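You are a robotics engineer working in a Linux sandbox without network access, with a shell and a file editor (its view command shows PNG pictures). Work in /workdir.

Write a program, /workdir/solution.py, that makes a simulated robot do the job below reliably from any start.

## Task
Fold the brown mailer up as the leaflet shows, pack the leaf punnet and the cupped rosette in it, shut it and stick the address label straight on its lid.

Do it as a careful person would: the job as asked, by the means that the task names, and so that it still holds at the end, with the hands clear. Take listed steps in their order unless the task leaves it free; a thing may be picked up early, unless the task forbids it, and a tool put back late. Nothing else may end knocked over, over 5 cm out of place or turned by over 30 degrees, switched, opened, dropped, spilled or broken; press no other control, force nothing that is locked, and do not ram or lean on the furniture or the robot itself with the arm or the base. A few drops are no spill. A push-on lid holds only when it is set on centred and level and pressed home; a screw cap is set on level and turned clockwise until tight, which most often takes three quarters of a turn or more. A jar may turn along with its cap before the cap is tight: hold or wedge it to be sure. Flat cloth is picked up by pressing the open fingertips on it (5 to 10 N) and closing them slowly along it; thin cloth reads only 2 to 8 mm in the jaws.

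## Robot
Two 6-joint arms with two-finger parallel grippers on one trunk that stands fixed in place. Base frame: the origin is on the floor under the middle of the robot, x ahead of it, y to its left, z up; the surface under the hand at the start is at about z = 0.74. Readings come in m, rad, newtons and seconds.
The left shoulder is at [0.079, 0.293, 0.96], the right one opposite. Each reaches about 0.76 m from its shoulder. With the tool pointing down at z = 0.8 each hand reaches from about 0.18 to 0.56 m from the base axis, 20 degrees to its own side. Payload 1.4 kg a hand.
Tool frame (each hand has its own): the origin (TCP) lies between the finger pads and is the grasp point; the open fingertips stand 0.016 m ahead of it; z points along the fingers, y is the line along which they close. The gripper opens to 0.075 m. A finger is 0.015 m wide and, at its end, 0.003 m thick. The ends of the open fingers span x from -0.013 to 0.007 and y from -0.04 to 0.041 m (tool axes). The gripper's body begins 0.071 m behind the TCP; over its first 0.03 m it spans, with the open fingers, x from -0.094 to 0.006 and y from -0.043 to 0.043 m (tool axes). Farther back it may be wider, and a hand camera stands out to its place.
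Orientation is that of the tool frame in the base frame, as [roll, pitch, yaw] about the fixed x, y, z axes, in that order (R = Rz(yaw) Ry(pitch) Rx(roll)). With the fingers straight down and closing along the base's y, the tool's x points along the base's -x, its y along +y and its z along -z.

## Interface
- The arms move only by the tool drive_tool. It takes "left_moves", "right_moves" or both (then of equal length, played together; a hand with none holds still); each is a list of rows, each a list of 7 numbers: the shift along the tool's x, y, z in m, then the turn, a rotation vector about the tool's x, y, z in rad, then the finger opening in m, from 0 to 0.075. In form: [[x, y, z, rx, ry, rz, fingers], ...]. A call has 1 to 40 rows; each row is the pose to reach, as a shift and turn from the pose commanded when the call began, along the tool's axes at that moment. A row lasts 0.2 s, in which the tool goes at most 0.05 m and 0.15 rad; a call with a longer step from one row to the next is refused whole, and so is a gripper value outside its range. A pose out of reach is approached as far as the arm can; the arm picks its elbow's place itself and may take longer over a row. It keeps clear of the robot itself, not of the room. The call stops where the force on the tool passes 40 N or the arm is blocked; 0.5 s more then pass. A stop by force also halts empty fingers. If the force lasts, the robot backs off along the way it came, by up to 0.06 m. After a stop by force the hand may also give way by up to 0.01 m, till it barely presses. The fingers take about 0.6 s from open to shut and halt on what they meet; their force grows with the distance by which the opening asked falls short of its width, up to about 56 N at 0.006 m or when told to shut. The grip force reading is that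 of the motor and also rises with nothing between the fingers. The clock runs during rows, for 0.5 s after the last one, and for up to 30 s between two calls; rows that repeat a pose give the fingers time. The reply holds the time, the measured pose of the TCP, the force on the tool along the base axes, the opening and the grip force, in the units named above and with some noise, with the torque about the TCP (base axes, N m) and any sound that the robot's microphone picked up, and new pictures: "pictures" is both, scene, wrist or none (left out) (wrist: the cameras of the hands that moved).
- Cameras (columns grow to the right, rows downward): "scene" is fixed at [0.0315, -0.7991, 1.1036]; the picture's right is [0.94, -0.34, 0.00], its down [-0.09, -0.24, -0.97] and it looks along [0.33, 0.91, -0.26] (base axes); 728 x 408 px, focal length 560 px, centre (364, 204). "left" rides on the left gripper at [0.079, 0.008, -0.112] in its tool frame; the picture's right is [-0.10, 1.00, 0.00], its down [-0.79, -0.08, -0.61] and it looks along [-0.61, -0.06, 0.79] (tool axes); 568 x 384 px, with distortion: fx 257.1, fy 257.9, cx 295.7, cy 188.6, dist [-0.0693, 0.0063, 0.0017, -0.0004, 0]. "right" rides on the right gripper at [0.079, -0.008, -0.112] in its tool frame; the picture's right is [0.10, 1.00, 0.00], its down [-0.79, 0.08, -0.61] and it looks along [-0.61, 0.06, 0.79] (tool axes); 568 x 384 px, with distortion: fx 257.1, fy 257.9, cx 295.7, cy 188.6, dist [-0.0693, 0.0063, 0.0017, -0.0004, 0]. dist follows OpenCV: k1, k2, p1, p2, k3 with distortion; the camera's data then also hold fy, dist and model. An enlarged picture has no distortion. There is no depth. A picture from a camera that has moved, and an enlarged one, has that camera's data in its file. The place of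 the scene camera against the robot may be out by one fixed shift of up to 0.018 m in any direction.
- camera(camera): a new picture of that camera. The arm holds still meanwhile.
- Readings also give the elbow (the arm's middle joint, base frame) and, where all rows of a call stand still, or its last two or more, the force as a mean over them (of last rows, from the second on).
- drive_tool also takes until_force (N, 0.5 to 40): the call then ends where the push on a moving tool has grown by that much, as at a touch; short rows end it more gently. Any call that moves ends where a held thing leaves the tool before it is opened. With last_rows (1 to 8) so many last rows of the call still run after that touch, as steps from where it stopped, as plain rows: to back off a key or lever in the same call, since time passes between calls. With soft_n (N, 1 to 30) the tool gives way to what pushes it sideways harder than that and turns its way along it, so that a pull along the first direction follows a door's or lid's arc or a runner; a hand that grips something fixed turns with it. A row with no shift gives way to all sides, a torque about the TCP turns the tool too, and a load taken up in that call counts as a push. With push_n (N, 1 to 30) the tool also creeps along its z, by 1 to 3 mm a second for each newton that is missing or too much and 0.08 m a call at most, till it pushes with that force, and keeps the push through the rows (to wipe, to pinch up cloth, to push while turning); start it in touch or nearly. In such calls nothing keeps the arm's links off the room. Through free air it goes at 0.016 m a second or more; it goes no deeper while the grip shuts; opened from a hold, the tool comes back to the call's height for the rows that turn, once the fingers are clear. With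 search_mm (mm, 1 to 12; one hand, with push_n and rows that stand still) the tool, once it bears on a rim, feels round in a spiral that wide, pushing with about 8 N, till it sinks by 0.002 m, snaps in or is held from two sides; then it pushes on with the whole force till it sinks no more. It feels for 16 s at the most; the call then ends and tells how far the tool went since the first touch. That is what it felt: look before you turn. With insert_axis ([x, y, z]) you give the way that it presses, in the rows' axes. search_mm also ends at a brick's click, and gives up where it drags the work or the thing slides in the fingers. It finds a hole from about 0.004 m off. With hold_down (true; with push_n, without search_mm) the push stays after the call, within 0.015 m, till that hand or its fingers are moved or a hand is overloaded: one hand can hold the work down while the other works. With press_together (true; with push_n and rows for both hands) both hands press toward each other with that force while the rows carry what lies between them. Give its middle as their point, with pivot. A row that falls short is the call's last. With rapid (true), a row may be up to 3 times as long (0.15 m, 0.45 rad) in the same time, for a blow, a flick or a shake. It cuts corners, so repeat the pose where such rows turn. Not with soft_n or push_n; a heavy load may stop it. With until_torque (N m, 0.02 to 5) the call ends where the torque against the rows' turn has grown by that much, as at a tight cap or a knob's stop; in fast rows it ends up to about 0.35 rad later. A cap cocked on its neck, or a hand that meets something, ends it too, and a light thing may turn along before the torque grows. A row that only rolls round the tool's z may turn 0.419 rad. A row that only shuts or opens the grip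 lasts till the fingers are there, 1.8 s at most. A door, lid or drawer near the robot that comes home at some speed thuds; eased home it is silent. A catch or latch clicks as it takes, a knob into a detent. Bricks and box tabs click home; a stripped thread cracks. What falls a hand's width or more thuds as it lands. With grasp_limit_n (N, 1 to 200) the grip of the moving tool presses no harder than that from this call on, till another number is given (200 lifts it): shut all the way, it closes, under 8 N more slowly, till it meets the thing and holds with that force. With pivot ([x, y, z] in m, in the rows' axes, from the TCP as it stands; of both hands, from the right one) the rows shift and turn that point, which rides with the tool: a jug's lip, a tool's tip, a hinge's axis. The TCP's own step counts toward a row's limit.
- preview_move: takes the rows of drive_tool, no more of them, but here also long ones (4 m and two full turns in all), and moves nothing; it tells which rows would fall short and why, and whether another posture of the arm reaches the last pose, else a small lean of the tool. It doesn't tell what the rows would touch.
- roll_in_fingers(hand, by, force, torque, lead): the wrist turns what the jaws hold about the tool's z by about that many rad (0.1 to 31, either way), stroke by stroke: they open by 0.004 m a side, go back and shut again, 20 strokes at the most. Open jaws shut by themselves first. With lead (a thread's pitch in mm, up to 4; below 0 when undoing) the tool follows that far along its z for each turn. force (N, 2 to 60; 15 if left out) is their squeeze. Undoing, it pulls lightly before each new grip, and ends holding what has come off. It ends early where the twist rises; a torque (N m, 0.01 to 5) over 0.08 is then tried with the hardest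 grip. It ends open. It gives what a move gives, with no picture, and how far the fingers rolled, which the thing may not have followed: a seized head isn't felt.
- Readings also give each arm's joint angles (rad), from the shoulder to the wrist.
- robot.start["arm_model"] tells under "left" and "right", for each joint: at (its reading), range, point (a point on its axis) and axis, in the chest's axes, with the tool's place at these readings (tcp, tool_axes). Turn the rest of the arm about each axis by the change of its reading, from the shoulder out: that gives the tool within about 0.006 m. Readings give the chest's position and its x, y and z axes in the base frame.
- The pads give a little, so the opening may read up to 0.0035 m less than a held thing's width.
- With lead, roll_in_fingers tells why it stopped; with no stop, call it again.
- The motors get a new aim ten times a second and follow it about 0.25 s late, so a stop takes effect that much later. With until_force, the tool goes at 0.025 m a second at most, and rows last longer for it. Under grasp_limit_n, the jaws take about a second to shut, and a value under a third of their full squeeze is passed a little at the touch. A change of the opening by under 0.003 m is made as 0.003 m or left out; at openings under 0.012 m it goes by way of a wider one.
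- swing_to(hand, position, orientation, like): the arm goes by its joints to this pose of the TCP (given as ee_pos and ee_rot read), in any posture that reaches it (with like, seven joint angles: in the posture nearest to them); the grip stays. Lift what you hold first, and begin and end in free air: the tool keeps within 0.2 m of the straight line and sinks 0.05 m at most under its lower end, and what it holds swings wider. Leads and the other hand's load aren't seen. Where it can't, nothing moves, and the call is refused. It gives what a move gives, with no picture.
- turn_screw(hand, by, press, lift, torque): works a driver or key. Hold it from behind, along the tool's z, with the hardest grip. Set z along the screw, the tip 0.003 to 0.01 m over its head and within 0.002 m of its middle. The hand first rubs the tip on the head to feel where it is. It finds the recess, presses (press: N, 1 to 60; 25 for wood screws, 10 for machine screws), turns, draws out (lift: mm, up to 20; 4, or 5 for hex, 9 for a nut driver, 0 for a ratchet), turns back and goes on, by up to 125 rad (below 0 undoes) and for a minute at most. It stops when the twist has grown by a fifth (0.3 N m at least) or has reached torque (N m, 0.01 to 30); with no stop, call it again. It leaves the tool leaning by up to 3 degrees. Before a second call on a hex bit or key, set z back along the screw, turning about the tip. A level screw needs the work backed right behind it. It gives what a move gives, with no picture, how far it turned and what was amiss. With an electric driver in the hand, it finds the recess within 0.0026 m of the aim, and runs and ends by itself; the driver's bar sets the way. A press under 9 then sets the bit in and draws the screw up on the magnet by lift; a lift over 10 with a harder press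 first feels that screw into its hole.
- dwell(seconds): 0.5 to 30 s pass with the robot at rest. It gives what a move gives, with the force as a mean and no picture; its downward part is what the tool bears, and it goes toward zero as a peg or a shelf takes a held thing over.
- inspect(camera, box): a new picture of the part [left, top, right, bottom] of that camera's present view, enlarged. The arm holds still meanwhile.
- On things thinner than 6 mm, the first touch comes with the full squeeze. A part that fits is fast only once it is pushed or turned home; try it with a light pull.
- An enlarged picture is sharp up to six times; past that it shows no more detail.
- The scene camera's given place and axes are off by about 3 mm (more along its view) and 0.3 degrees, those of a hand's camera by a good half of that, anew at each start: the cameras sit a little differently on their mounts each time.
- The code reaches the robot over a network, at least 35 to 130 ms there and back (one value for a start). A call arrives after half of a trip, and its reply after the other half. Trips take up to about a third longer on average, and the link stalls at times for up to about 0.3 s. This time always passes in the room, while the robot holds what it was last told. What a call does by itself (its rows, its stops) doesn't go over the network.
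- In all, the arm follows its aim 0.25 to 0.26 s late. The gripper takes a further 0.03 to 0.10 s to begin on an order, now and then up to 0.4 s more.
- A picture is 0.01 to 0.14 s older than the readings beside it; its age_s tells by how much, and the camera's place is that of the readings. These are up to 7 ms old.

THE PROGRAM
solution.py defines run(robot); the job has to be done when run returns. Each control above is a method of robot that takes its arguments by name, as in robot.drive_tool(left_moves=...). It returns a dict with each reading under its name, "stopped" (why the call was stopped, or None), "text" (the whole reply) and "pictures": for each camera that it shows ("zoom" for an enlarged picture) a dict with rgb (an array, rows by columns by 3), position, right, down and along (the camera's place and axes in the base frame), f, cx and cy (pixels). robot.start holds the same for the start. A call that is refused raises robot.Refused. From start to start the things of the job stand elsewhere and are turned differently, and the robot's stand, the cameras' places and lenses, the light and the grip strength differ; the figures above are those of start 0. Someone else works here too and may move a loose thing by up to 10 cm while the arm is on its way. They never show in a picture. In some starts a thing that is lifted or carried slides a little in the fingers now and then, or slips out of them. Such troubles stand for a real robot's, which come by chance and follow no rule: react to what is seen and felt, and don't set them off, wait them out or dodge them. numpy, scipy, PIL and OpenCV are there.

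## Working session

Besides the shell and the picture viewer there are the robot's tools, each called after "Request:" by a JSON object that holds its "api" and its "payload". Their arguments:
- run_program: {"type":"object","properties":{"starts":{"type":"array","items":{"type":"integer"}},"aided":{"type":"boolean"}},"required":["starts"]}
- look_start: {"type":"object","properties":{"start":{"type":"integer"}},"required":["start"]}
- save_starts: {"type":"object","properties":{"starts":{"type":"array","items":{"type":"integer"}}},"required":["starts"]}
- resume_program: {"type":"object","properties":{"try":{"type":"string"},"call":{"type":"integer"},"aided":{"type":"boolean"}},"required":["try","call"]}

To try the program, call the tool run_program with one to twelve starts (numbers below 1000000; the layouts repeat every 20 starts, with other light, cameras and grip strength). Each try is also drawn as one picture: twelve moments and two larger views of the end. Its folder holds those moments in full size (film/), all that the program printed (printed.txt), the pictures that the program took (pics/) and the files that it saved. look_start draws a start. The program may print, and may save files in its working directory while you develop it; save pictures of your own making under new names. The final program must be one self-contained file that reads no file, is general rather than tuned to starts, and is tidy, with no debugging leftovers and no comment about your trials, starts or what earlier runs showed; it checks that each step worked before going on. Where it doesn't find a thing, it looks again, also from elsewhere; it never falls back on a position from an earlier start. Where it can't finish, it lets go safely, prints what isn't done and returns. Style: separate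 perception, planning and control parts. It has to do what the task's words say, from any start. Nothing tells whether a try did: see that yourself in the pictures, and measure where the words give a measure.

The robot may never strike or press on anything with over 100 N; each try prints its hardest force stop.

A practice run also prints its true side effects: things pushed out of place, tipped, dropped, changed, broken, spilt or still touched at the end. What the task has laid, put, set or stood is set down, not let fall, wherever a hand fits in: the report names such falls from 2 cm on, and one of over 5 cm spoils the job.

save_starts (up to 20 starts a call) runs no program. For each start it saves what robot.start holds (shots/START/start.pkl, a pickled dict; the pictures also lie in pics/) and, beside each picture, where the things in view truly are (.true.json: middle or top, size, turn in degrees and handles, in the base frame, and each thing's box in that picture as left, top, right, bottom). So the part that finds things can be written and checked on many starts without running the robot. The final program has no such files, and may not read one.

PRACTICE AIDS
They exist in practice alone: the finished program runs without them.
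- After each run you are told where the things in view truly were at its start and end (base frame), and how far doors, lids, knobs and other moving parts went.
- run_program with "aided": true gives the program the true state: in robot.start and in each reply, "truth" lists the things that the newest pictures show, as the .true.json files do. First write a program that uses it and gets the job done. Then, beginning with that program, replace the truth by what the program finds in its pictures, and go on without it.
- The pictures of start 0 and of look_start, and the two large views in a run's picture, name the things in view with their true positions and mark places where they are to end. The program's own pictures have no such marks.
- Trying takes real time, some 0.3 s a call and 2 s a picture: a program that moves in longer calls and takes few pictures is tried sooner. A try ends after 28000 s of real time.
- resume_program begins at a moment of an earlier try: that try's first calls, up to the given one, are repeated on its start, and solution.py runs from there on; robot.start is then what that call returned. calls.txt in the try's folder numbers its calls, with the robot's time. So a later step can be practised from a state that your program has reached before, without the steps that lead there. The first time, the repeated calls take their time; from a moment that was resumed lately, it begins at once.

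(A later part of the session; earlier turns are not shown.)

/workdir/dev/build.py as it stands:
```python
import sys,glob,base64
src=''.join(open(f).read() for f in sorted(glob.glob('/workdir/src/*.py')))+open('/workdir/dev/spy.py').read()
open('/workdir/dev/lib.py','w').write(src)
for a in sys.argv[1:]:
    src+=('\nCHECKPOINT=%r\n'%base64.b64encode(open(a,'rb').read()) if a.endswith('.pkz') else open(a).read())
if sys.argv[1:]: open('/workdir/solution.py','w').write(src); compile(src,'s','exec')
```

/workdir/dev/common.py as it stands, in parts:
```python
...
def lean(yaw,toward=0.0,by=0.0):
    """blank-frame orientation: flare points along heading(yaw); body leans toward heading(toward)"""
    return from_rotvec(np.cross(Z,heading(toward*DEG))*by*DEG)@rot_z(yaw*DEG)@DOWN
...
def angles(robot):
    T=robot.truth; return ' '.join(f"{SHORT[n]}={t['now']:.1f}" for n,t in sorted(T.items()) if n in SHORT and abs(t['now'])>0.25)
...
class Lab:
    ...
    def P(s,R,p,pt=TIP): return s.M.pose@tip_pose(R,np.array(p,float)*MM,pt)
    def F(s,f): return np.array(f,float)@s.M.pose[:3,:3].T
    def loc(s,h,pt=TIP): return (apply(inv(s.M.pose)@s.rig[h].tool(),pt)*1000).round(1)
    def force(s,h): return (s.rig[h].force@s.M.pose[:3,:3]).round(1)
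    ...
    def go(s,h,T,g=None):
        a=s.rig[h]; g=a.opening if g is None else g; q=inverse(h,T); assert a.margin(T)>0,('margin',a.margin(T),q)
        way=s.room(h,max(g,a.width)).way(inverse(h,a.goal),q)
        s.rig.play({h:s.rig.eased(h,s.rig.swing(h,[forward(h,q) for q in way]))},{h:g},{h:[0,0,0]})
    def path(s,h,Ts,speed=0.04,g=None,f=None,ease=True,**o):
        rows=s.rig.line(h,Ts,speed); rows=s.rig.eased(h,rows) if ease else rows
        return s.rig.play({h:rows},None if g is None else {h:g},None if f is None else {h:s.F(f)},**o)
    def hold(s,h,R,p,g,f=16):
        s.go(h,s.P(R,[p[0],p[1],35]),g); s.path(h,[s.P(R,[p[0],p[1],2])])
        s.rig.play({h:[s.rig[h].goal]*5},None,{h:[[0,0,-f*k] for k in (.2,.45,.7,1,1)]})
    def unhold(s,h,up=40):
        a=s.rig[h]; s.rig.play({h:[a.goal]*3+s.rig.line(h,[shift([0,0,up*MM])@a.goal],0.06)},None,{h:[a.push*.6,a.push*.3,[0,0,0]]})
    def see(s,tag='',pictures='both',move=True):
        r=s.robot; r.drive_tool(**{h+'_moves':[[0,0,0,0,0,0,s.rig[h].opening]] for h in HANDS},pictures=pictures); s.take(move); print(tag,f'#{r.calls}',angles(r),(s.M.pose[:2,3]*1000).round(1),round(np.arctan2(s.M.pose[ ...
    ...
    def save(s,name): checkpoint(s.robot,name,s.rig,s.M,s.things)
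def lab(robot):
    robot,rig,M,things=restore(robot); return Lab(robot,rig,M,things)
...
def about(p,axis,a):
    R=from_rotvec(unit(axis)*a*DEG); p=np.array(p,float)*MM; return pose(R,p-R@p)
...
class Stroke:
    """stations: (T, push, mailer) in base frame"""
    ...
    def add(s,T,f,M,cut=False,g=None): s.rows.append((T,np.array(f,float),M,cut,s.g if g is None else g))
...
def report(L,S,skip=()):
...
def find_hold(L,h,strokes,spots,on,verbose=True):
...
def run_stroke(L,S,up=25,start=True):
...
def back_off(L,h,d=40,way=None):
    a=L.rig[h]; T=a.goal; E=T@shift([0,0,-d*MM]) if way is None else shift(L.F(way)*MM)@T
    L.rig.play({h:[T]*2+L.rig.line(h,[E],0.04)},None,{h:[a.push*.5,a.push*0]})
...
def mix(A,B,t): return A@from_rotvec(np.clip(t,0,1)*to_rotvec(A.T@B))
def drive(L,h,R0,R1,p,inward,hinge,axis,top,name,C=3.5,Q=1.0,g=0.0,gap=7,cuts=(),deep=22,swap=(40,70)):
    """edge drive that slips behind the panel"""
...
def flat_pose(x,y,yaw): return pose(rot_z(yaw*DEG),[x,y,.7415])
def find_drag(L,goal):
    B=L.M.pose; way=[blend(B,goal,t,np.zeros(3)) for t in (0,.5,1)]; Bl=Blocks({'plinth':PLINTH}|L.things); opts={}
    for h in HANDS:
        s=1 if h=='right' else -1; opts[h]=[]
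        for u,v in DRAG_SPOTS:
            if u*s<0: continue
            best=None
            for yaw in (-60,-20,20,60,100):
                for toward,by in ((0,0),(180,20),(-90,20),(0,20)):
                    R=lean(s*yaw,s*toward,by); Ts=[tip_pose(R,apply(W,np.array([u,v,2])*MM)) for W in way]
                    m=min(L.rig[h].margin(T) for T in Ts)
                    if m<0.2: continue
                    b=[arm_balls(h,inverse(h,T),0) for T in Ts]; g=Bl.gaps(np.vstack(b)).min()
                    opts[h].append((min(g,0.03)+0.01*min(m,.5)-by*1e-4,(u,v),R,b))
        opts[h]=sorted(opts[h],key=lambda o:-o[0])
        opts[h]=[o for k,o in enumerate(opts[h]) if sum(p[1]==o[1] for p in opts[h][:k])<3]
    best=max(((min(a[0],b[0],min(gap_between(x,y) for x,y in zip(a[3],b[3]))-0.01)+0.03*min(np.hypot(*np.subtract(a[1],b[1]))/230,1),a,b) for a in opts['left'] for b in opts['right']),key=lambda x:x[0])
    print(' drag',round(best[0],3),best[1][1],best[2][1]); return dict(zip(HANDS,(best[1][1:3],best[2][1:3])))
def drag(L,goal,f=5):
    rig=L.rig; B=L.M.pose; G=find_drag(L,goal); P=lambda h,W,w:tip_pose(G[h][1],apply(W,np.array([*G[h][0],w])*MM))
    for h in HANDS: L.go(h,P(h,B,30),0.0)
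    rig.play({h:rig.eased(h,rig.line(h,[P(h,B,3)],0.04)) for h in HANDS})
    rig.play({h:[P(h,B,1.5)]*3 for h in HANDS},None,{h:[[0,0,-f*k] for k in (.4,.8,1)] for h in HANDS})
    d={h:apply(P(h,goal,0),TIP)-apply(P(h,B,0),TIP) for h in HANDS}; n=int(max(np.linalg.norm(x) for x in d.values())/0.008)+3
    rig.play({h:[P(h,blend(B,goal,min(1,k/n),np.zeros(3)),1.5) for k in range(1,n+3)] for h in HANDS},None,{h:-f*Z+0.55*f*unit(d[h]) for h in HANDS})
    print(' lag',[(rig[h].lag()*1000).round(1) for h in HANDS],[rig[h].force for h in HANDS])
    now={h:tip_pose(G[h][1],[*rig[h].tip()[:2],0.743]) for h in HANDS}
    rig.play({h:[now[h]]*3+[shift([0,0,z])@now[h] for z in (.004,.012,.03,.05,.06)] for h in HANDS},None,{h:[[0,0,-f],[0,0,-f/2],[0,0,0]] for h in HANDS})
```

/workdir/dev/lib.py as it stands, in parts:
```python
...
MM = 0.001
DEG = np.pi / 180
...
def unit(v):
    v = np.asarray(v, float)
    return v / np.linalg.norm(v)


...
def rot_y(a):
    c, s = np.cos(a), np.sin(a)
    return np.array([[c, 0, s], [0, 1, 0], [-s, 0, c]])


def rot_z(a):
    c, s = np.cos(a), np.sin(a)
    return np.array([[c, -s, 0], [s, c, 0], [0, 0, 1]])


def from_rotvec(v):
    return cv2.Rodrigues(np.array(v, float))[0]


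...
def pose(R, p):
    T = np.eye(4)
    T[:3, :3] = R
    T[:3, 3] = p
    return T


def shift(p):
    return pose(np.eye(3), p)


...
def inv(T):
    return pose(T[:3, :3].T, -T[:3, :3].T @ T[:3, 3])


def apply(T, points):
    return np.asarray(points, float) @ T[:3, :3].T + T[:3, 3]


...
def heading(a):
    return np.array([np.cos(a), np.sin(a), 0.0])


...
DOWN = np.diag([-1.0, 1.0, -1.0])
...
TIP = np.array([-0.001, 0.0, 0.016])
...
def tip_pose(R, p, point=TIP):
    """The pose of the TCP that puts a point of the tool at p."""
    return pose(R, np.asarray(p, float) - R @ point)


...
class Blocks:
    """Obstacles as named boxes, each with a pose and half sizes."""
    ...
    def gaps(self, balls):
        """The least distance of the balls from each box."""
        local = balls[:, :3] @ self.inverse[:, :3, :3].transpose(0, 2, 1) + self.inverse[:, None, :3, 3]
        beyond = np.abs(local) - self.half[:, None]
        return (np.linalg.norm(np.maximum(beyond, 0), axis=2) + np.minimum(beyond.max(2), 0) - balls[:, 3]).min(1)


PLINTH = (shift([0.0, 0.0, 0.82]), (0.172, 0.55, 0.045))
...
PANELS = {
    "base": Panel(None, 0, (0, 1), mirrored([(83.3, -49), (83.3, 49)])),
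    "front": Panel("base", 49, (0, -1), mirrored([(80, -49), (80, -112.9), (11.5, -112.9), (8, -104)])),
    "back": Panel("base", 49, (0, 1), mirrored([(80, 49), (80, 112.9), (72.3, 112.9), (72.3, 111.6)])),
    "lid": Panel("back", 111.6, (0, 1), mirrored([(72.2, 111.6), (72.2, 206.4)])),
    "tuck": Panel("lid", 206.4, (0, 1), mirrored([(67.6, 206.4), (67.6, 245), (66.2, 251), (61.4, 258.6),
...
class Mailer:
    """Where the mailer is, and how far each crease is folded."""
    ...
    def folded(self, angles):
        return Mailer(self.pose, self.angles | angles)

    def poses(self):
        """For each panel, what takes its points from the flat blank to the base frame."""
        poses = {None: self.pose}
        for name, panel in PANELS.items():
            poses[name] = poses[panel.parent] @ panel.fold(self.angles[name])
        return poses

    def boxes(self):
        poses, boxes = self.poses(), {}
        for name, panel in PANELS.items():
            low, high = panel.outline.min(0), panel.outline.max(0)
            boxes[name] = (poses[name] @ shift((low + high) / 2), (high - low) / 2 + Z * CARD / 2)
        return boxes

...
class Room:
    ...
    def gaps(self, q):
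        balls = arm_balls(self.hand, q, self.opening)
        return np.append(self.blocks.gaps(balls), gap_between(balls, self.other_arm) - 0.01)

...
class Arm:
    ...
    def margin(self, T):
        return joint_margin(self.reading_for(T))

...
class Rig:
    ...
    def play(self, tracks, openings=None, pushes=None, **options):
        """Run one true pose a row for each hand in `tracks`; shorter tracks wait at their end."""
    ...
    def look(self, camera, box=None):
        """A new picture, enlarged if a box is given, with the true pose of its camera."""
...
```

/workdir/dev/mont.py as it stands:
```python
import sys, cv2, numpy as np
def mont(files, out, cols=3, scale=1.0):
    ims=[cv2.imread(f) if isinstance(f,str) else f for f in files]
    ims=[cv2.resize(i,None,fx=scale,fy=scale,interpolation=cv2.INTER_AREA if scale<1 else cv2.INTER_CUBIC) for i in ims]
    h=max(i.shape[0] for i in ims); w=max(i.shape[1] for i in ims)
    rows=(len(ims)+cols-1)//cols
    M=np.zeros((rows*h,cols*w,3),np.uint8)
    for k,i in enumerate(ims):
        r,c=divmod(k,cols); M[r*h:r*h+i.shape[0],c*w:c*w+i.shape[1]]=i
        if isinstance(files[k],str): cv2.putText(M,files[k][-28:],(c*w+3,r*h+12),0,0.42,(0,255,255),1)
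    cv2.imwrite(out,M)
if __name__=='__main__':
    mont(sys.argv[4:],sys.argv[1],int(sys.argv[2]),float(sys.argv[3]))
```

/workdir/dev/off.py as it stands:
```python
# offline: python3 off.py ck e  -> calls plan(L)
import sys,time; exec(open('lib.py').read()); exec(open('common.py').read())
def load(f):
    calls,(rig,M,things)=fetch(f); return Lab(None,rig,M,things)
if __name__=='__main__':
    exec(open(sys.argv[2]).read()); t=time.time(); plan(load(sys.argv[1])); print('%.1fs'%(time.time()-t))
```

Request:
{"api": "resume_program", "payload": {"try": "022_start1", "call": 63, "aided": true}}

```text
start 1: the program ran to its end; ended at 171 s after 41 calls; force stops 0; side effects: post box is still touched; picture: runs/023_start1/film.png
truly, at the start (base frame, m): brown mailer middle [0.282, -0.097, 0.741], turned -84.0 degrees; leaf punnet middle [0.357, 0.23, 0.76], turned -59.0 degrees; brown mailer inside top [0.286, -0.096, 0.743], turned -84.0 degrees; cupped rosette middle [0.442, 0.282, 0.763], turned -59.0 degrees; address label middle [0.419, -0.427, 0.815], turned -106.0 degrees; brown mailer right back ear middle [0.371, -0.189, 0.741], turned to 0.0 degrees (shut 90.0, open 0.0); brown mailer right outer wall middle [0.294, -0.211, 0.741], turned to -0.0 degrees (shut 90.0, open 0.0); brown mailer left inner wall middle [0.264, 0.086, 0.741], turned to -0.0 degrees (shut 90.0, open 0.0); brown mailer right wall top middle [0.298, -0.246, 0.741], turned to -0.0 degrees (shut 90.0, open 0.0); brown mailer left wall top middle [0.267, 0.052, 0.741], turned to -0.0 degrees (shut 90.0, open 0.0); brown mailer back wall middle [0.363, -0.088, 0.741], turned to -0.0 degrees (shut 90.0, open 0.0); brown mailer right inner wall middle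 [0.301, -0.28, 0.741], turned to -0.0 degrees (shut 90.0, open 0.0); brown mailer right lid wing middle [0.45, -0.175, 0.741], turned to 0.0 degrees (shut 90.0, open 0.0); brown mailer left outer wall middle [0.271, 0.018, 0.741], turned to -0.0 degrees (shut 90.0, open 0.0); brown mailer left back ear middle [0.351, 0.012, 0.741], turned to 0.0 degrees (shut 90.0, open 0.0); brown mailer right front ear middle [0.214, -0.206, 0.741], turned to -0.0 degrees (shut 90.0, open 0.0)
truly, at the end (base frame, m): brown mailer middle [0.286, -0.085, 0.741], turned -93.0 degrees; leaf punnet middle [0.357, 0.231, 0.76], turned -59.0 degrees; brown mailer inside top [0.29, -0.086, 0.743], turned -93.0 degrees; cupped rosette middle [0.443, 0.282, 0.763], turned -59.0 degrees; address label middle [0.419, -0.427, 0.815], turned -106.0 degrees; brown mailer front wall middle [0.206, -0.082, 0.742], turned to 0.3 degrees (shut 90.0, open 0.0); brown mailer left front ear middle [0.212, 0.02, 0.742], turned to 0.0 degrees (shut 90.0, open 0.0); brown mailer left outer wall middle [0.291, 0.029, 0.742], turned to 0.0 degrees (shut 90.0, open 0.0); brown mailer back wall middle [0.366, -0.089, 0.742], turned to 1.0 degrees (shut 90.0, open 0.0); brown mailer right lid wing middle [0.44, -0.188, 0.743], turned to 1.1 degrees (shut 90.0, open 0.0); brown mailer left wall top middle [0.293, 0.064, 0.742], turned to 0.1 degrees (shut 90.0, open 0.0); brown mailer left back ear middle [0.37, 0.012, 0.742], turned to 0.0 degrees (shut 90.0, open 0.0); brown mailer right front ear middle [0.202, -0.183, 0.742], turned to 0.0 degrees (shut 90.0, open 0.0); brown mailer right outer wall middle [0.28, -0.2, 0.742], turned to 0.0 degrees (shut 90.0, open 0.0); brown mailer right back ear middle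 [0.36, -0.191, 0.742], turned to 0.0 degrees (shut 90.0, open 0.0); brown mailer left inner wall middle [0.295, 0.098, 0.742], turned to 0.0 degrees (shut 90.0, open 0.0)
truly, parts that move: brown mailer right back ear turns from 90 (shut) to 0 (open) degrees: 0 at the start, 0 to 0 on the way, 0 at the end; brown mailer right outer wall turns from 90 (shut) to 0 (open) degrees: -0 at the start, -0 to 0.1 on the way, 0 at the end; brown mailer left inner wall turns from 90 (shut) to 0 (open) degrees: -0 at the start, -0 to -0 on the way, 0 at the end; brown mailer right wall top turns from 90 (shut) to 0 (open) degrees: -0 at the start, -0 to -0 on the way, -0 at the end; brown mailer left wall top turns from 90 (shut) to 0 (open) degrees: -0 at the start, -0 to 0.1 on the way, 0.1 at the end; brown mailer back wall turns from 90 (shut) to 0 (open) degrees: -0 at the start, -0 to 13.6 on the way, 1 at the end; brown mailer right inner wall turns from 90 (shut) to 0 (open) degrees: -0 at the start, -0 to -0 on the way, 0 at the end; brown mailer right lid wing turns from 90 (shut) to 0 (open) degrees: 0 at the start, 0 to 1.7 on the way, 1.1 at the end
A
 stroke margin 0.20 {'right wing': -5}
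   [ 90.3 192.4   4.8] [ 92. 195.  11.] [ 1.6  5.1 -1.4] B=1.5 L=0.7 70
   [ 90.2 191.6  17.3] [ 92. 193.  21.] [ 0.6  4.9 -1.3] B=4.8 L=3.1 72
   [ 90.2 190.8  22.1] [ 92. 192.  28.] [ 0.3  6.4 -1.1] B=6.4 L=4.4 74
   [ 90.4 189.   30.3] [ 92. 190.  36.] [ 0.2  6.7 -1.6] B=8.2 L=6.0 rw=0.5 76
   [ 90.6 187.5  34.9] [ 92. 188.  44.] [ 1.1  6.4 -1.5] B=9.6 L=7.2 rw=0.8 78
   [ 88.6 162.8  43.8] [ 92. 186.  51.] [-0.   2.8  0.3] L=-0.4 rw=0.7 T=0.4 80
end #82 L=-0.4 rw=0.7 T=0.4 [287.  -85.8] -92.2 0
B
 stroke margin 0.20 {'right wing': -4}
   [ 89.8 192.6   3.6] [ 92. 195.  11.] [ 1.5  5.8 -1.6] B=1.2 L=0.4 rw=0.5 T=0.4 88
   [ 90.2 191.4  16.8] [ 92. 193.  21.] [ 2.   6.5 -0.2] B=4.6 L=3.5 rw=0.5 T=0.4 90
   [ 90.1 190.2  23.2] [ 92. 192.  28.] [ 1.3  8.1 -0.9] B=6.3 L=5.0 rw=0.5 T=0.4 92
   [ 90.4 189.   28.7] [ 92. 190.  36.] [ 1.7  9.5 -1.1] B=7.6 L=6.3 rw=0.7 T=0.4 94
   [ 90.5 187.   36.6] [ 92. 188.  44.] [ 1.2  8.2 -1.1] B=9.7 L=8.3 rw=1.1 T=0.4 96
   [ 90.4 184.9  42.4] [ 92. 186.  51.] [ 1.3  9.2 -1.2] B=11.3 L=9.6 rw=1.4 T=0.4 98
   [ 90.9 181.4  51.3] [ 92. 183.  59.] [1.6 8.7 0.3] B=13.6 L=11.6 rw=1.7 T=0.4 100
   [ 87.  130.9  62.3] [ 92. 176.  72.] [-0.5  3.5 -0.9] B=1.0 F=0.3 L=-1.4 rw=1.1 102
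end #104 B=1.0 F=0.3 L=-1.4 rw=1.1 [287.  -85.8] -92.2 0
```

```bash
cd /workdir; ls runs/023_start1/pics/*zoom*.png | tr '\n' ' '; python3 dev/mont.py dev/a.png 5 0.55 $(ls runs/023_start1/pics/*zoom*.png | sed -n '1p;2p;4p;5p;6p;7p;9p;11p;12p;13p')
```

```text
runs/023_start1/pics/095_zoom.png runs/023_start1/pics/097_zoom.png runs/023_start1/pics/100_zoom.png runs/023_start1/pics/102_zoom.png runs/023_start1/pics/104_zoom.png runs/023_start1/pics/106_zoom.png runs/023_start1/pics/115_zoom.png runs/023_start1/pics/117_zoom.png runs/023_start1/pics/119_zoom.png runs/023_start1/pics/122_zoom.png runs/023_start1/pics/124_zoom.png runs/023_start1/pics/126_zoom.png runs/023_start1/pics/128_zoom.png runs/023_start1/pics/130_zoom.png 
```

View /workdir/dev/a.png

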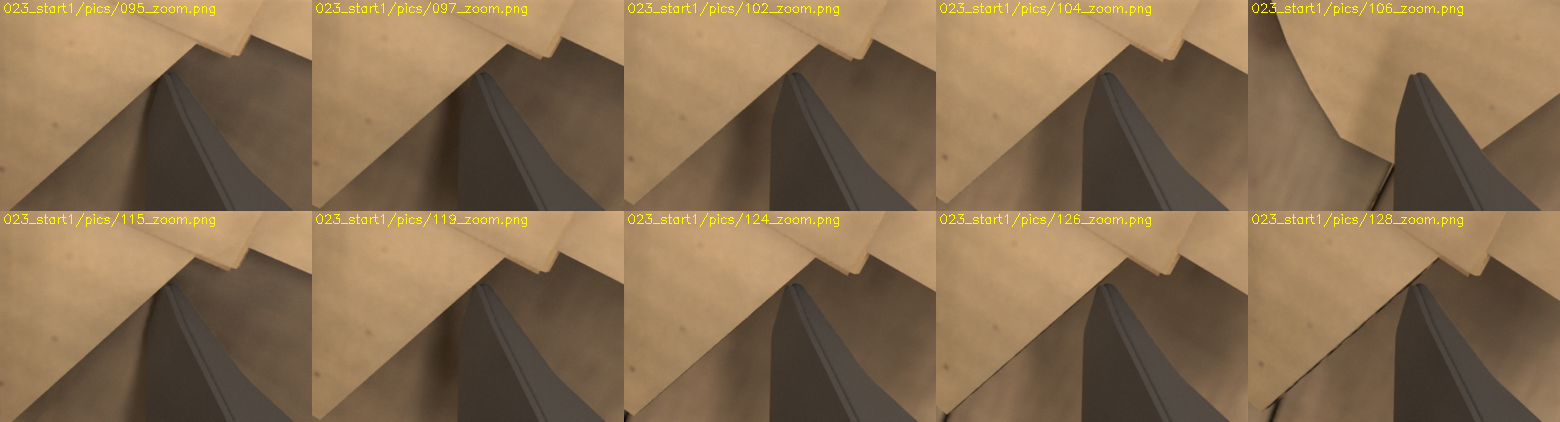

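```bash
cd /workdir; cat > dev/e10.py <<'EOF'
def trial(L,tag,R,p,hd,C,Q=1.0,top=16,twist=0):
    S=drive(L,'right',R,R,p,heading(hd*DEG),(0,49,0),X,top,'back',C=C,Q=Q,g=0.075,gap=7,cuts=(3,6,8,10,12,14)); print(tag,end=' ')
    rig=L.rig; h='right'; L.go(h,S.rows[0][0]@shift([0,0,-0.025]),S.g); L.path(h,[S.rows[0][0]],0.03); rows=[]; out=[]
    for r in S.rows:
        rows.append(r)
        if r[3]:
            rig.play({h:[x[0] for x in rows]},None,{h:[x[1] for x in rows]}); rows=[]
            if r[3]==2:
                d=L.loc(h,S.pt)-apply(inv(L.M.pose)@r[0],S.pt)*1000
                if d@heading(hd*DEG)>9: out.append('slip'); break
                out.append('%.0f(%.0f,%.1f)'%(L.loc(h,S.pt)[2],d[2],-L.force(h)@heading(hd*DEG)))
    else: rig.look(h); out.append(angles(L.robot)); run_stroke(L,rev(S),start=False)
    print(*out); back_off(L,h,way=(15,0,25))
def rev(S):
    B=Stroke(S.h,S.g,S.pt); B.rows=[(r[0],r[1],r[2],False,r[4]) for r in S.rows[:13:-2]]; return B
def run(robot):
    L=lab(robot)
    for tag,R,C in (('face18',lean(90,0,18),2),('corner65',lean(65,-25,18),2),('corner115',lean(115,25,18),2),('face8',lean(90,0,8),2),('face30',lean(90,0,30),2),('face18 C3.5',lean(90,0,18),3.5)):
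        trial(L,tag,R,(127.5,169),180,C)
    L.see()
EOF
python3 dev/build.py runs/022_start1/ck_held.pkz dev/common.py dev/e10.py
```

```text
(no output)
```

Request:
{"api": "resume_program", "payload": {"try": "022_start1", "call": 63, "aided": true}}

```text
start 1: the program ran to its end; ended at 231 s after 68 calls; force stops 0; side effects: post box is still touched; picture: runs/024_start1/film.png
truly, at the start (base frame, m): brown mailer middle [0.282, -0.097, 0.741], turned -84.0 degrees; leaf punnet middle [0.357, 0.23, 0.76], turned -59.0 degrees; brown mailer inside top [0.286, -0.096, 0.743], turned -84.0 degrees; cupped rosette middle [0.442, 0.282, 0.763], turned -59.0 degrees; address label middle [0.419, -0.427, 0.815], turned -106.0 degrees; brown mailer right back ear middle [0.371, -0.189, 0.741], turned to 0.0 degrees (shut 90.0, open 0.0); brown mailer right outer wall middle [0.294, -0.211, 0.741], turned to -0.0 degrees (shut 90.0, open 0.0); brown mailer left inner wall middle [0.264, 0.086, 0.741], turned to -0.0 degrees (shut 90.0, open 0.0); brown mailer right wall top middle [0.298, -0.246, 0.741], turned to -0.0 degrees (shut 90.0, open 0.0); brown mailer left wall top middle [0.267, 0.052, 0.741], turned to -0.0 degrees (shut 90.0, open 0.0); brown mailer back wall middle [0.363, -0.088, 0.741], turned to -0.0 degrees (shut 90.0, open 0.0); brown mailer right inner wall middle [0.301, -0.28, 0.741], turned to -0.0 degrees (shut 90.0, open 0.0); brown mailer right lid wing middle [0.45, -0.175, 0.741], turned to 0.0 degrees (shut 90.0, open 0.0); brown mailer left outer wall middle [0.271, 0.018, 0.741], turned to -0.0 degrees (shut 90.0, open 0.0); brown mailer left back ear middle [0.351, 0.012, 0.741], turned to 0.0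 degrees (shut 90.0, open 0.0); brown mailer right front ear middle [0.214, -0.206, 0.741], turned to -0.0 degrees (shut 90.0, open 0.0)
truly, at the end (base frame, m): brown mailer middle [0.288, -0.084, 0.741], turned -91.0 degrees; leaf punnet middle [0.357, 0.231, 0.76], turned -59.0 degrees; brown mailer inside top [0.292, -0.085, 0.743], turned -91.0 degrees; cupped rosette middle [0.443, 0.282, 0.763], turned -59.0 degrees; address label middle [0.419, -0.427, 0.815], turned -106.0 degrees; brown mailer front wall middle [0.208, -0.083, 0.742], turned to 0.0 degrees (shut 90.0, open 0.0); brown mailer right lid wing middle [0.445, -0.183, 0.742], turned to 0.4 degrees (shut 90.0, open 0.0); brown mailer left front ear middle [0.211, 0.018, 0.742], turned to 0.0 degrees (shut 90.0, open 0.0); brown mailer left outer wall middle [0.29, 0.031, 0.742], turned to 0.0 degrees (shut 90.0, open 0.0); brown mailer back wall middle [0.368, -0.086, 0.741], turned to -0.0 degrees (shut 90.0, open 0.0); brown mailer right back ear middle [0.365, -0.187, 0.742], turned to 0.0 degrees (shut 90.0, open 0.0); brown mailer left wall top middle [0.291, 0.065, 0.742], turned to 0.1 degrees (shut 90.0, open 0.0); brown mailer left back ear middle [0.369, 0.015, 0.742], turned to 0.0 degrees (shut 90.0, open 0.0); brown mailer lid middle [0.447, -0.088, 0.742], turned to 0.3 degrees (shut 90.0, open 0.0); brown mailer right front ear middle [0.207, -0.184, 0.742], turned to 0.0 degrees (shut 90.0, open 0.0); brown mailer right outer wall middle [0.286, -0.199, 0.742], turned to 0.0 degrees (shut 90.0, open 0.0)
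truly, parts that move: brown mailer right back ear turns from 90 (shut) to 0 (open) degrees: 0 at the start, 0 to 0 on the way, 0 at the end; brown mailer right outer wall turns from 90 (shut) to 0 (open) degrees: -0 at the start, -0 to -0 on the way, 0 at the end; brown mailer left inner wall turns from 90 (shut) to 0 (open) degrees: -0 at the start, -0 to -0 on the way, -0 at the end; brown mailer right wall top turns from 90 (shut) to 0 (open) degrees: -0 at the start, -0 to -0 on the way, -0 at the end; brown mailer left wall top turns from 90 (shut) to 0 (open) degrees: -0 at the start, -0 to 0.1 on the way, 0.1 at the end; brown mailer back wall turns from 90 (shut) to 0 (open) degrees: -0 at the start, -0 to 3.7 on the way, -0 at the end; brown mailer right inner wall turns from 90 (shut) to 0 (open) degrees: -0 at the start, -0 to -0 on the way, 0 at the end; brown mailer right lid wing turns from 90 (shut) to 0 (open) degrees: 0 at the start, 0 to 9 on the way, 0.4 at the end
face18    [118.3 171.6   9.4] [127. 169.   4.] [0.9 0.1 1.3]
1(-6,3.3) 11(-4,2.7) 18(-3,-0.9) 26(-2,-0.4) 28(-4,-0.8) L=0.3 rw=0.5
corner65    [121.6 168.9   6.6] [128. 169.   4.] [-0.7 -0.2  0.7]
1(-6,3.1) 10(-5,0.9) 17(-4,1.5) 28(-0,-0.4) 29(-3,-0.1) 
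corner115 2(-6,4.2) 10(-5,2.7) 14(-7,2.8) 25(-3,-0.6) slip
face8    [119.  173.    9.7] [128. 169.   4.] [-1.1  0.2  1.1]
3(-4,1.7) 13(-3,0.2) 18(-3,-0.0) 27(-1,-0.7) 28(-3,-0.8) L=0.3 rw=0.8
face30    [117.9 169.5   9.9] [127. 169.   4.] [ 0.3 -1.4  0.9]
2(-5,2.4) 12(-4,0.3) 19(-2,-0.0) 26(-2,0.2) 29(-3,-0.3) rw=0.7
face18 C3.5 1(-7,3.7) 11(-4,2.0) 18(-3,0.7) slip
 #131 L=0.3 rw=0.4 [287.7 -84.4] -91.2 0
```

```bash
cd /workdir; cat >> dev/common.py <<'EOF'
def padR(trace,out,lam,tau):
    """flare along heading trace; pad plane leans by lam toward heading(out side); twist tau toward camera side (+) """
    o=heading((trace+90)*DEG); o*=np.sign(o@heading(out*DEG)); R=from_rotvec(np.cross(Z,o)*lam*DEG)@rot_z(trace*DEG)@DOWN
    return R@rot_y(-tau*DEG)
def scoop(L,h,keys,p,inward,hinge,axis,name,g=0.075,gap=8,corner=-1):
    """keys: (angle,trace,lam,tau,C,Q,deep,n rows,cut)"""
    out=inward+180; inward=heading(inward*DEG); p=np.array([p[0],p[1],-1.2]); hinge=np.array(hinge,float); k0=np.array(keys[0][:7],float)
    R0=padR(k0[1],out,k0[2],k0[3]); pt=TIP+[corner*0.0052,-np.sign(R0[:,1]@inward)*g/2,0]
    S=Stroke(h,g,pt); P=lambda q:L.P(R0,q,pt); M=L.M
    S.add(P(p-gap*inward+[0,0,4]),[0,0,0],M)
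    for k,f in enumerate((.7,1.4,2,2)): S.add(P(p-gap*inward),[0,0,-f],M,k==3)
    for j,k in enumerate(np.minimum(np.arange(1,9)/6,1)): S.add(P(p-gap*inward*(1-k)),L.F(k0[4]*k*inward-Z*(2-k)),M,j==7)
    for key in keys[1:]:
        k1=np.array(key[:7],float)
        for j in range(1,key[7]+1):
            a,tr,lam,tau,C,Q,deep=k0+(k1-k0)*j/key[7]; A=about(hinge,axis,a); q=apply(A,(p+inward*deep)*MM); t=unit(np.cross(axis,q-hinge*MM))
            S.add(L.P(padR(tr,out,lam,tau),q/MM,pt),L.F(C*A[:3,:3]@inward+t*Q),M.folded({name:a*DEG}),key[8]*(j==key[7]))
        k0=k1
    return S
EOF
cat > dev/e10.py <<'EOF'
def plan(L):
    S=scoop(L,'right',[(0,182,10,0,6,0,0),(8,182,10,0,6,1,0,7,2),(8,180,12,30,6,1,0,8,2),(8,148,22,30,5,1,0,8,2),(16,148,22,30,3.5,1.5,0,4,2),(30,148,22,30,3,1.5,3,6,2),(50,160,20,30,2,1,10,7,2),(75,170,20,30,0,1,25,8,2),(100,180,10,25,0,1,25,8,2)],(92,194.5),252,(0,49,0),X,'back')
    report(L,S); print([round(L.rig['right'].margin(r[0]),2) for r in S.rows if r[3]]); return S
def run(robot):
    L=lab(robot); S=plan(L); run_stroke(L,S); L.save('b100')
EOF
python3 dev/build.py runs/022_start1/ck_held.pkz dev/common.py dev/e10.py; cd dev; python3 off.py ../runs/022_start1/ck_held.pkz e10.py
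```

```text
 stroke margin 0.53 {'lid': 8, 'tuck': 6, 'right wing': -8}
[np.float64(0.54), np.float64(0.56), np.float64(0.51), np.float64(0.66), np.float64(0.93), np.float64(0.89), np.float64(0.83), np.float64(0.64), np.float64(0.55), np.float64(0.66)]
0.0s
```

Request:
{"api": "resume_program", "payload": {"try": "022_start1", "call": 63, "aided": true}}

```text
start 1: the program ran to its end; ended at 161 s after 12 calls; force stops 0; side effects: post box is still touched; post box right dust is still touched; picture: runs/025_start1/film.png
truly, at the start (base frame, m): brown mailer middle [0.282, -0.097, 0.741], turned -84.0 degrees; leaf punnet middle [0.357, 0.23, 0.76], turned -59.0 degrees; brown mailer inside top [0.286, -0.096, 0.743], turned -84.0 degrees; cupped rosette middle [0.442, 0.282, 0.763], turned -59.0 degrees; address label middle [0.419, -0.427, 0.815], turned -106.0 degrees; brown mailer right back ear middle [0.371, -0.189, 0.741], turned to 0.0 degrees (shut 90.0, open 0.0); brown mailer right outer wall middle [0.294, -0.211, 0.741], turned to -0.0 degrees (shut 90.0, open 0.0); brown mailer left inner wall middle [0.264, 0.086, 0.741], turned to -0.0 degrees (shut 90.0, open 0.0); brown mailer right wall top middle [0.298, -0.246, 0.741], turned to -0.0 degrees (shut 90.0, open 0.0); brown mailer left wall top middle [0.267, 0.052, 0.741], turned to -0.0 degrees (shut 90.0, open 0.0); brown mailer back wall middle [0.363, -0.088, 0.741], turned to -0.0 degrees (shut 90.0, open 0.0); brown mailer right inner wall middle [0.301, -0.28, 0.741], turned to -0.0 degrees (shut 90.0, open 0.0); brown mailer right lid wing middle [0.45, -0.175, 0.741], turned to 0.0 degrees (shut 90.0, open 0.0); brown mailer left outer wall middle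 [0.271, 0.018, 0.741], turned to -0.0 degrees (shut 90.0, open 0.0); brown mailer left back ear middle [0.351, 0.012, 0.741], turned to 0.0 degrees (shut 90.0, open 0.0); brown mailer right front ear middle [0.214, -0.206, 0.741], turned to -0.0 degrees (shut 90.0, open 0.0)
truly, at the end (base frame, m): brown mailer middle [0.282, -0.086, 0.741], turned -95.0 degrees; leaf punnet middle [0.357, 0.231, 0.76], turned -59.0 degrees; brown mailer inside top [0.286, -0.086, 0.743], turned -95.0 degrees; cupped rosette middle [0.443, 0.282, 0.763], turned -59.0 degrees; address label middle [0.419, -0.427, 0.815], turned -106.0 degrees; brown mailer right lid wing middle [0.322, -0.185, 0.851], turned to 3.1 degrees (shut 90.0, open 0.0); brown mailer front wall middle [0.202, -0.079, 0.742], turned to 0.0 degrees (shut 90.0, open 0.0); brown mailer back wall middle [0.332, -0.09, 0.773], turned to 86.3 degrees (shut 90.0, open 0.0); brown mailer left outer wall middle [0.292, 0.029, 0.742], turned to 0.0 degrees (shut 90.0, open 0.0); brown mailer left front ear middle [0.212, 0.022, 0.742], turned to 0.0 degrees (shut 90.0, open 0.0); brown mailer lid middle [0.331, -0.09, 0.852], turned to 7.6 degrees (shut 90.0, open 0.0); brown mailer left back ear middle [0.341, 0.011, 0.771], turned to 0.0 degrees (shut 90.0, open 0.0); brown mailer tuck flap middle [0.326, -0.09, 0.927], turned to -0.0 degrees (shut 90.0, open 0.0); brown mailer right back ear middle [0.324, -0.191, 0.771], turned to 0.0 degrees (shut 90.0, open 0.0); brown mailer left wall top middle [0.295, 0.063, 0.742], turned to 0.1 degrees (shut 90.0, open 0.0); brown mailer left lid wing middle [0.339, 0.004, 0.851], turned to 0.0 degrees (shut 90.0, open 0.0)
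truly, parts that move: brown mailer right back ear turns from 90 (shut) to 0 (open) degrees: 0 at the start, 0 to 0 on the way, 0 at the end; brown mailer right outer wall turns from 90 (shut) to 0 (open) degrees: -0 at the start, -0 to -0 on the way, 0 at the end; brown mailer left inner wall turns from 90 (shut) to 0 (open) degrees: -0 at the start, -0 to -0 on the way, -0 at the end; brown mailer right wall top turns from 90 (shut) to 0 (open) degrees: -0 at the start, -0 to -0 on the way, -0 at the end; brown mailer left wall top turns from 90 (shut) to 0 (open) degrees: -0 at the start, -0 to 0.1 on the way, 0.1 at the end; brown mailer back wall turns from 90 (shut) to 0 (open) degrees: -0 at the start, -0 to 86.3 on the way, 86.3 at the end; brown mailer right inner wall turns from 90 (shut) to 0 (open) degrees: -0 at the start, -0 to -0 on the way, 0 at the end; brown mailer right lid wing turns from 90 (shut) to 0 (open) degrees: 0 at the start, 0 to 9.7 on the way, 3.1 at the end
 stroke margin 0.53 {'lid': 8, 'tuck': 6, 'right wing': -8}
[np.float64(0.54), np.float64(0.56), np.float64(0.51), np.float64(0.66), np.float64(0.93), np.float64(0.89), np.float64(0.83), np.float64(0.64), np.float64(0.55), np.float64(0.66)]
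   [ 92.2 203.3  -0. ] [ 94. 202.  -1.] [ 0.  -0.5  6.7]
   [ 86.2 192.   -0.1] [ 92. 194.  -1.] [0.8 7.1 3. ]
   [ 86.4 189.9  12.6] [ 92. 193.  19.] [-0.2  5.4 -1.5] B=3.4 L=2.2 rw=0.5 ([0.287, -0.086, 0.741], -92.0, 0)
   [ 94.2 179.4  11.9] [ 92. 193.  19.] [ 0.8  7.6 -0.6] B=3.3 L=2.5 rw=0.5 ([0.282, -0.086, 0.741], -95.0, 0)
   [ 95.3 181.2  10.7] [ 92. 193.  19.] [ 1.3  5.8 -0.7] B=2.8 L=2.5 rw=0.5 ([0.282, -0.086, 0.741], -95.0, 0)
   [ 96.8 178.4  31.7] [ 92. 189.  39.] [ 1.6  5.9 -1.7] B=8.9 L=5.8 rw=4.2 ([0.282, -0.086, 0.741], -95.0, 0)
   [ 96.7 167.6  61.4] [ 91. 173.  70.] [ 3.3  6.  -1.5] B=18.0 L=10.6 rw=9.7 ([0.282, -0.086, 0.741], -95.0, 0)
   [ 94.  140.6  97.5] [ 89. 137. 103.] [2.1 4.7 0.7] B=35.7 L=10.6 rw=8.8 ([0.282, -0.086, 0.741], -95.0, 0)
   [ 87.9  86.7 115.4] [ 84.  82. 117.] [0.5 4.7 0.6] B=59.8 L=10.1 rw=5.7 ([0.282, -0.086, 0.741], -95.0, 0)
   [ 82.6  33.6 121.6] [ 84.  29. 120.] [1.1 3.1 1.3] B=86.3 L=8.0 rw=3.2 ([0.282, -0.086, 0.741], -95.0, 0)
checkpoint b100 call 75
```

```bash
cd /workdir
python3 - <<'EOF'
s=open('dev/common.py').read()
s=s.replace("Bl=Blocks({'plinth':PLINTH}|L.things); opts={}","Bl=[Blocks({'plinth':PLINTH}|L.things|raised(Mailer(W,L.M.angles))) for W in way]; opts={}")
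s=s.replace("g=Bl.gaps(np.vstack(b)).min()","g=min(x.gaps(y).min() for x,y in zip(Bl,b))")
s=s.replace("def drag(L,goal,f=5)","def drag(L,goal,f=8)")
s=s.replace("            if u*s<0: continue\n","            if u*s<0 or (v>50 and L.M.angles['back']>0.1) or (v<-50 and L.M.angles['front']>0.1): continue\n")
s+='''
def raised(M): return {n:b for n,b in M.boxes().items() if b[0][2,3]+np.abs(b[0][2,:3])@b[1]>0.75}
def sweep(L,h,R,name,p,A,g=0.0,Q=1.0,cuts=(),back=None,step=10,pt=TIP,R1=None,hold=2,also={}):
    """tip follows the point p (flat coords, w<0 behind) of panel `name` through the angles A"""
    S=Stroke(h,g,pt); cuts=list(cuts); P=PANELS[name]; r=abs((np.array(p)*MM-P.crease)@P.outward); n=int((A[1]-A[0])*DEG*r/(step*MM))+1
    def add(a,Q,cut,k):
        M=L.M.folded({name:a*DEG}|also); T=M.poses()[name]; S.add(tip_pose(L.M.pose[:3,:3]@(R if R1 is None else mix(R,R1,k)),apply(T,np.array(p)*MM),pt),T[:3,2]*Q,M,cut)
    for k in np.linspace(0,1,n+1):
        a=A[0]+k*(A[1]-A[0]); cut=bool(cuts) and a>=cuts[0]
        if cut: cuts.pop(0)
        add(a,Q*min(1,k*4),2*cut,k)
    for j in range(hold): add(A[1],Q,2*(j==hold-1),1)
    if back is not None:
        for a in np.linspace(A[1],back,int(n*(A[1]-back)/(A[1]-A[0])/1.5)+2)[1:]: add(a,0,0,(a-A[0])/(A[1]-A[0]))
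    return S
def enter(L,S,way,speed=0.04):
    T=S.rows[0][0]; L.go(S.h,shift(L.F(way)*MM)@T,S.rows[0][4]); L.path(S.h,[T],speed,ease=False); run_stroke(L,S,start=False)
def park(L,h):
    s=1 if h=='right' else -1; L.go(h,tip_pose(rot_z(s*0.3)@DOWN,[0.28,-s*0.33,0.93]))
'''
open('dev/common.py','w').write(s)
EOF
cat > dev/e11.py <<'EOF'
def plan(L):
    S=sweep(L,'right',lean(60,0,35),'back',(106,164,-6),(22,168),cuts=(90,130,150),back=65); report(L,S)
    return S,find_hold(L,'left',[S],[(-u,v) for u in (145,165,190) for v in (0,)],(-205,-135,-38,38))
def run(robot):
    L=lab(robot); robot,rig=L.robot,L.rig; h='right'; L.take=lambda move=True,f=L.take:f(move); T=rig[h].goal; L.see('at 86','wrist')
    rows=[L.M.pose@about((0,49,0),X,-a)@inv(L.M.pose)@T for a in np.linspace(5,65,14)]; rows=[tip_pose(T[:3,:3],apply(x,TIP)) for x in rows]
    rig.play({h:rows},None,{h:[0,0,0]}); L.see('back','wrist',False); back_off(L,h,way=(50,10,10)); L.unhold('left'); L.see('released'); park(L,h)
    drag(L,flat_pose(.35,-.09,-90)); L.see('dragged'); park(L,h)
    S,H=plan(L); L.hold('left',*H,18); L.see('held'); L.save('held')
    S,_=plan(L); enter(L,S,(35,0,10)); back_off(L,h,way=(45,10,20)); L.see('released'); L.save('b2')
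EOF
python3 dev/build.py runs/025_start1/ck_b100.pkz dev/common.py dev/e11.py; cd dev; cat > t1.py <<'EOF'
exec(open('off.py').read().split("if __name__")[0]); exec(open('e11.py').read())
L=load('../runs/025_start1/ck_b100.pkz'); L.M.angles['back']=45*DEG; G=flat_pose(.35,-.09,-90); find_drag(L,G); L.M.pose=G; plan(L)
EOF
python3 t1.py
```

```text
 drag 0.065 (-115, 0) (115, 0)
 stroke margin 0.57 {'right wing': -8}
 hold ((-190, 0), 120, 120, 0, 0, 23, 249, np.float64(0.93))
```

Request:
{"api": "resume_program", "payload": {"try": "025_start1", "call": 75, "aided": true}}

```text
start 1: the program ran to its end; ended at 230 s after 28 calls; force stops 0; side effects: post box left inner is still touched; picture: runs/026_start1/film.png
truly, at the start (base frame, m): brown mailer middle [0.282, -0.097, 0.741], turned -84.0 degrees; leaf punnet middle [0.357, 0.23, 0.76], turned -59.0 degrees; brown mailer inside top [0.286, -0.096, 0.743], turned -84.0 degrees; cupped rosette middle [0.442, 0.282, 0.763], turned -59.0 degrees; address label middle [0.419, -0.427, 0.815], turned -106.0 degrees; brown mailer right back ear middle [0.371, -0.189, 0.741], turned to 0.0 degrees (shut 90.0, open 0.0); brown mailer right outer wall middle [0.294, -0.211, 0.741], turned to -0.0 degrees (shut 90.0, open 0.0); brown mailer left inner wall middle [0.264, 0.086, 0.741], turned to -0.0 degrees (shut 90.0, open 0.0); brown mailer right wall top middle [0.298, -0.246, 0.741], turned to -0.0 degrees (shut 90.0, open 0.0); brown mailer left wall top middle [0.267, 0.052, 0.741], turned to -0.0 degrees (shut 90.0, open 0.0); brown mailer back wall middle [0.363, -0.088, 0.741], turned to -0.0 degrees (shut 90.0, open 0.0); brown mailer right inner wall middle [0.301, -0.28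, 0.741], turned to -0.0 degrees (shut 90.0, open 0.0); brown mailer right lid wing middle [0.45, -0.175, 0.741], turned to 0.0 degrees (shut 90.0, open 0.0); brown mailer left outer wall middle [0.271, 0.018, 0.741], turned to -0.0 degrees (shut 90.0, open 0.0); brown mailer left back ear middle [0.351, 0.012, 0.741], turned to 0.0 degrees (shut 90.0, open 0.0); brown mailer right front ear middle [0.214, -0.206, 0.741], turned to -0.0 degrees (shut 90.0, open 0.0)
truly, at the end (base frame, m): brown mailer middle [0.327, -0.093, 0.742], turned -91.0 degrees; leaf punnet middle [0.357, 0.231, 0.76], turned -59.0 degrees; brown mailer inside top [0.331, -0.093, 0.743], turned -91.0 degrees; cupped rosette middle [0.443, 0.282, 0.763], turned -59.0 degrees; address label middle [0.419, -0.427, 0.815], turned -106.0 degrees; brown mailer left inner wall middle [0.33, 0.091, 0.741], turned to 0.2 degrees (shut 90.0, open 0.0); brown mailer left wall top middle [0.329, 0.057, 0.741], turned to -0.2 degrees (shut 90.0, open 0.0); brown mailer left outer wall middle [0.329, 0.022, 0.742], turned to -0.0 degrees (shut 90.0, open 0.0); brown mailer right lid wing middle [0.446, -0.188, 0.826], turned to 14.1 degrees (shut 90.0, open 0.0); brown mailer left back ear middle [0.398, 0.008, 0.763], turned to -1.1 degrees (shut 90.0, open 0.0); brown mailer left front ear middle [0.25, 0.01, 0.742], turned to 1.4 degrees (shut 90.0, open 0.0); brown mailer right back ear middle [0.396, -0.195, 0.763], turned to -1.1 degrees (shut 90.0, open 0.0); brown mailer tuck flap middle [0.503, -0.095, 0.877], turned to 0.5 degrees (shut 90.0, open 0.0); brown mailer lid middle [0.452, -0.094, 0.822], turned to -0.4 degrees (shut 90.0, open 0.0); brown mailer left lid wing middle [0.453, 0.001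, 0.822], turned to 0.0 degrees (shut 90.0, open 0.0); brown mailer back wall middle [0.398, -0.093, 0.765], turned to 47.1 degrees (shut 90.0, open 0.0)
truly, parts that move: brown mailer right back ear turns from 90 (shut) to 0 (open) degrees: 0 at the start, -1.1 to 0 on the way, -1.1 at the end; brown mailer right outer wall turns from 90 (shut) to 0 (open) degrees: -0 at the start, -0 to 0.1 on the way, 0.1 at the end; brown mailer left inner wall turns from 90 (shut) to 0 (open) degrees: -0 at the start, -0 to 0.8 on the way, 0.2 at the end; brown mailer right wall top turns from 90 (shut) to 0 (open) degrees: -0 at the start, -0 to 0.5 on the way, 0.5 at the end; brown mailer left wall top turns from 90 (shut) to 0 (open) degrees: -0 at the start, -0.2 to 0.7 on the way, -0.2 at the end; brown mailer back wall turns from 90 (shut) to 0 (open) degrees: -0 at the start, -0 to 86.3 on the way, 47.1 at the end; brown mailer right inner wall turns from 90 (shut) to 0 (open) degrees: -0 at the start, -0 to -0 on the way, 0 at the end; brown mailer right lid wing turns from 90 (shut) to 0 (open) degrees: 0 at the start, 0 to 14.5 on the way, 14.1 at the end
at 86 #76 B=86.3 L=7.3 rw=3.1 [281.5 -86. ] -95.0 0
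back #78 B=37.5 L=0.6 rw=1.4 T=0.5 [281.5 -86. ] -95.0 0
released #81 B=37.5 rw=1.4 T=0.5 [281.7 -85.9] -95.0 0
 drag 0.065 (-115, 0) (115, 0)
 lag [array([ 29.8, -16. ,   2.4]), array([ 1.7, -4. ,  0.5])] [array([-3.2,  2.2,  0.8]), array([-6.9, -0.8,  9.6])]
dragged #89 B=33.4 lbe=-1.4 rw=1.3 rt=0.5 [341.8 -92.1] -85.9 0
 stroke margin 0.50 {'right wing': -8}
 hold ((-165, 0), 90, 180, 25, 0, 29, 267, np.float64(0.93))
held #94 B=33.4 lbe=-1.4 [341.8 -92.2] -85.9 0
checkpoint held call 94
 stroke margin 0.50 {'right wing': -8}
 hold ((-165, 0), 90, 180, 25, 0, 29, 267, np.float64(0.94))
   [106.2  53.5 109.5] [106.  55. 115.] [-0.   4.1 -1. ] lbe=-1.4 lfe=0.3 li=0.8 lo=1.1 lt=0.7 L=3.6 rw=9.4 rt=0.5 ([0.339, -0.092, 0.747], -87.0, 3)
   [106.5 -28.5  83.4] [106. -26.  87.] [0.9 3.  0.3] lbe=-1.4 lfe=1.4 L=3.6 rw=9.5 rt=0.5 ([0.328, -0.093, 0.742], -91.0, 0)
   [105.8 -52.9  57.7] [106. -51.  57.] [-1.2  2.2  3.6] lbe=-1.6 li=0.3 rbe=-1.0 rw=14.5 rt=0.5 ([0.328, -0.093, 0.742], -91.0, 0)
   [107.5 -65.2  26.7] [106. -62.  30.] [-1.  -0.1  1.4] lbe=-1.1 lfe=1.4 rbe=-1.1 rt=0.5 ([0.327, -0.093, 0.742], -91.0, 0)
   [107.5 102.  102.7] [106. 103. 102.] [ 0.4 -3.1  0. ]
released #103 B=47.1 lbe=-1.1 lfe=1.4 L=-0.4 rbe=-1.1 rw=14.1 T=0.5 [327.  -92.7] -90.7 0
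checkpoint b2 call 103
```

```bash
cd /workdir; ls runs/026_start1/pics/*right.png | tr '\n' ' '; python3 dev/mont.py dev/a.png 4 0.65 $(ls runs/026_start1/pics/*right.png | tail -5 | head -4) $(ls runs/026_start1/film/* | sed -n '8,11p')
```

```text
runs/026_start1/pics/104_right.png runs/026_start1/pics/105_right.png runs/026_start1/pics/108_right.png runs/026_start1/pics/111_right.png runs/026_start1/pics/120_right.png runs/026_start1/pics/126_right.png runs/026_start1/pics/129_right.png runs/026_start1/pics/130_right.png runs/026_start1/pics/132_right.png runs/026_start1/pics/133_right.png runs/026_start1/pics/136_right.png 
```

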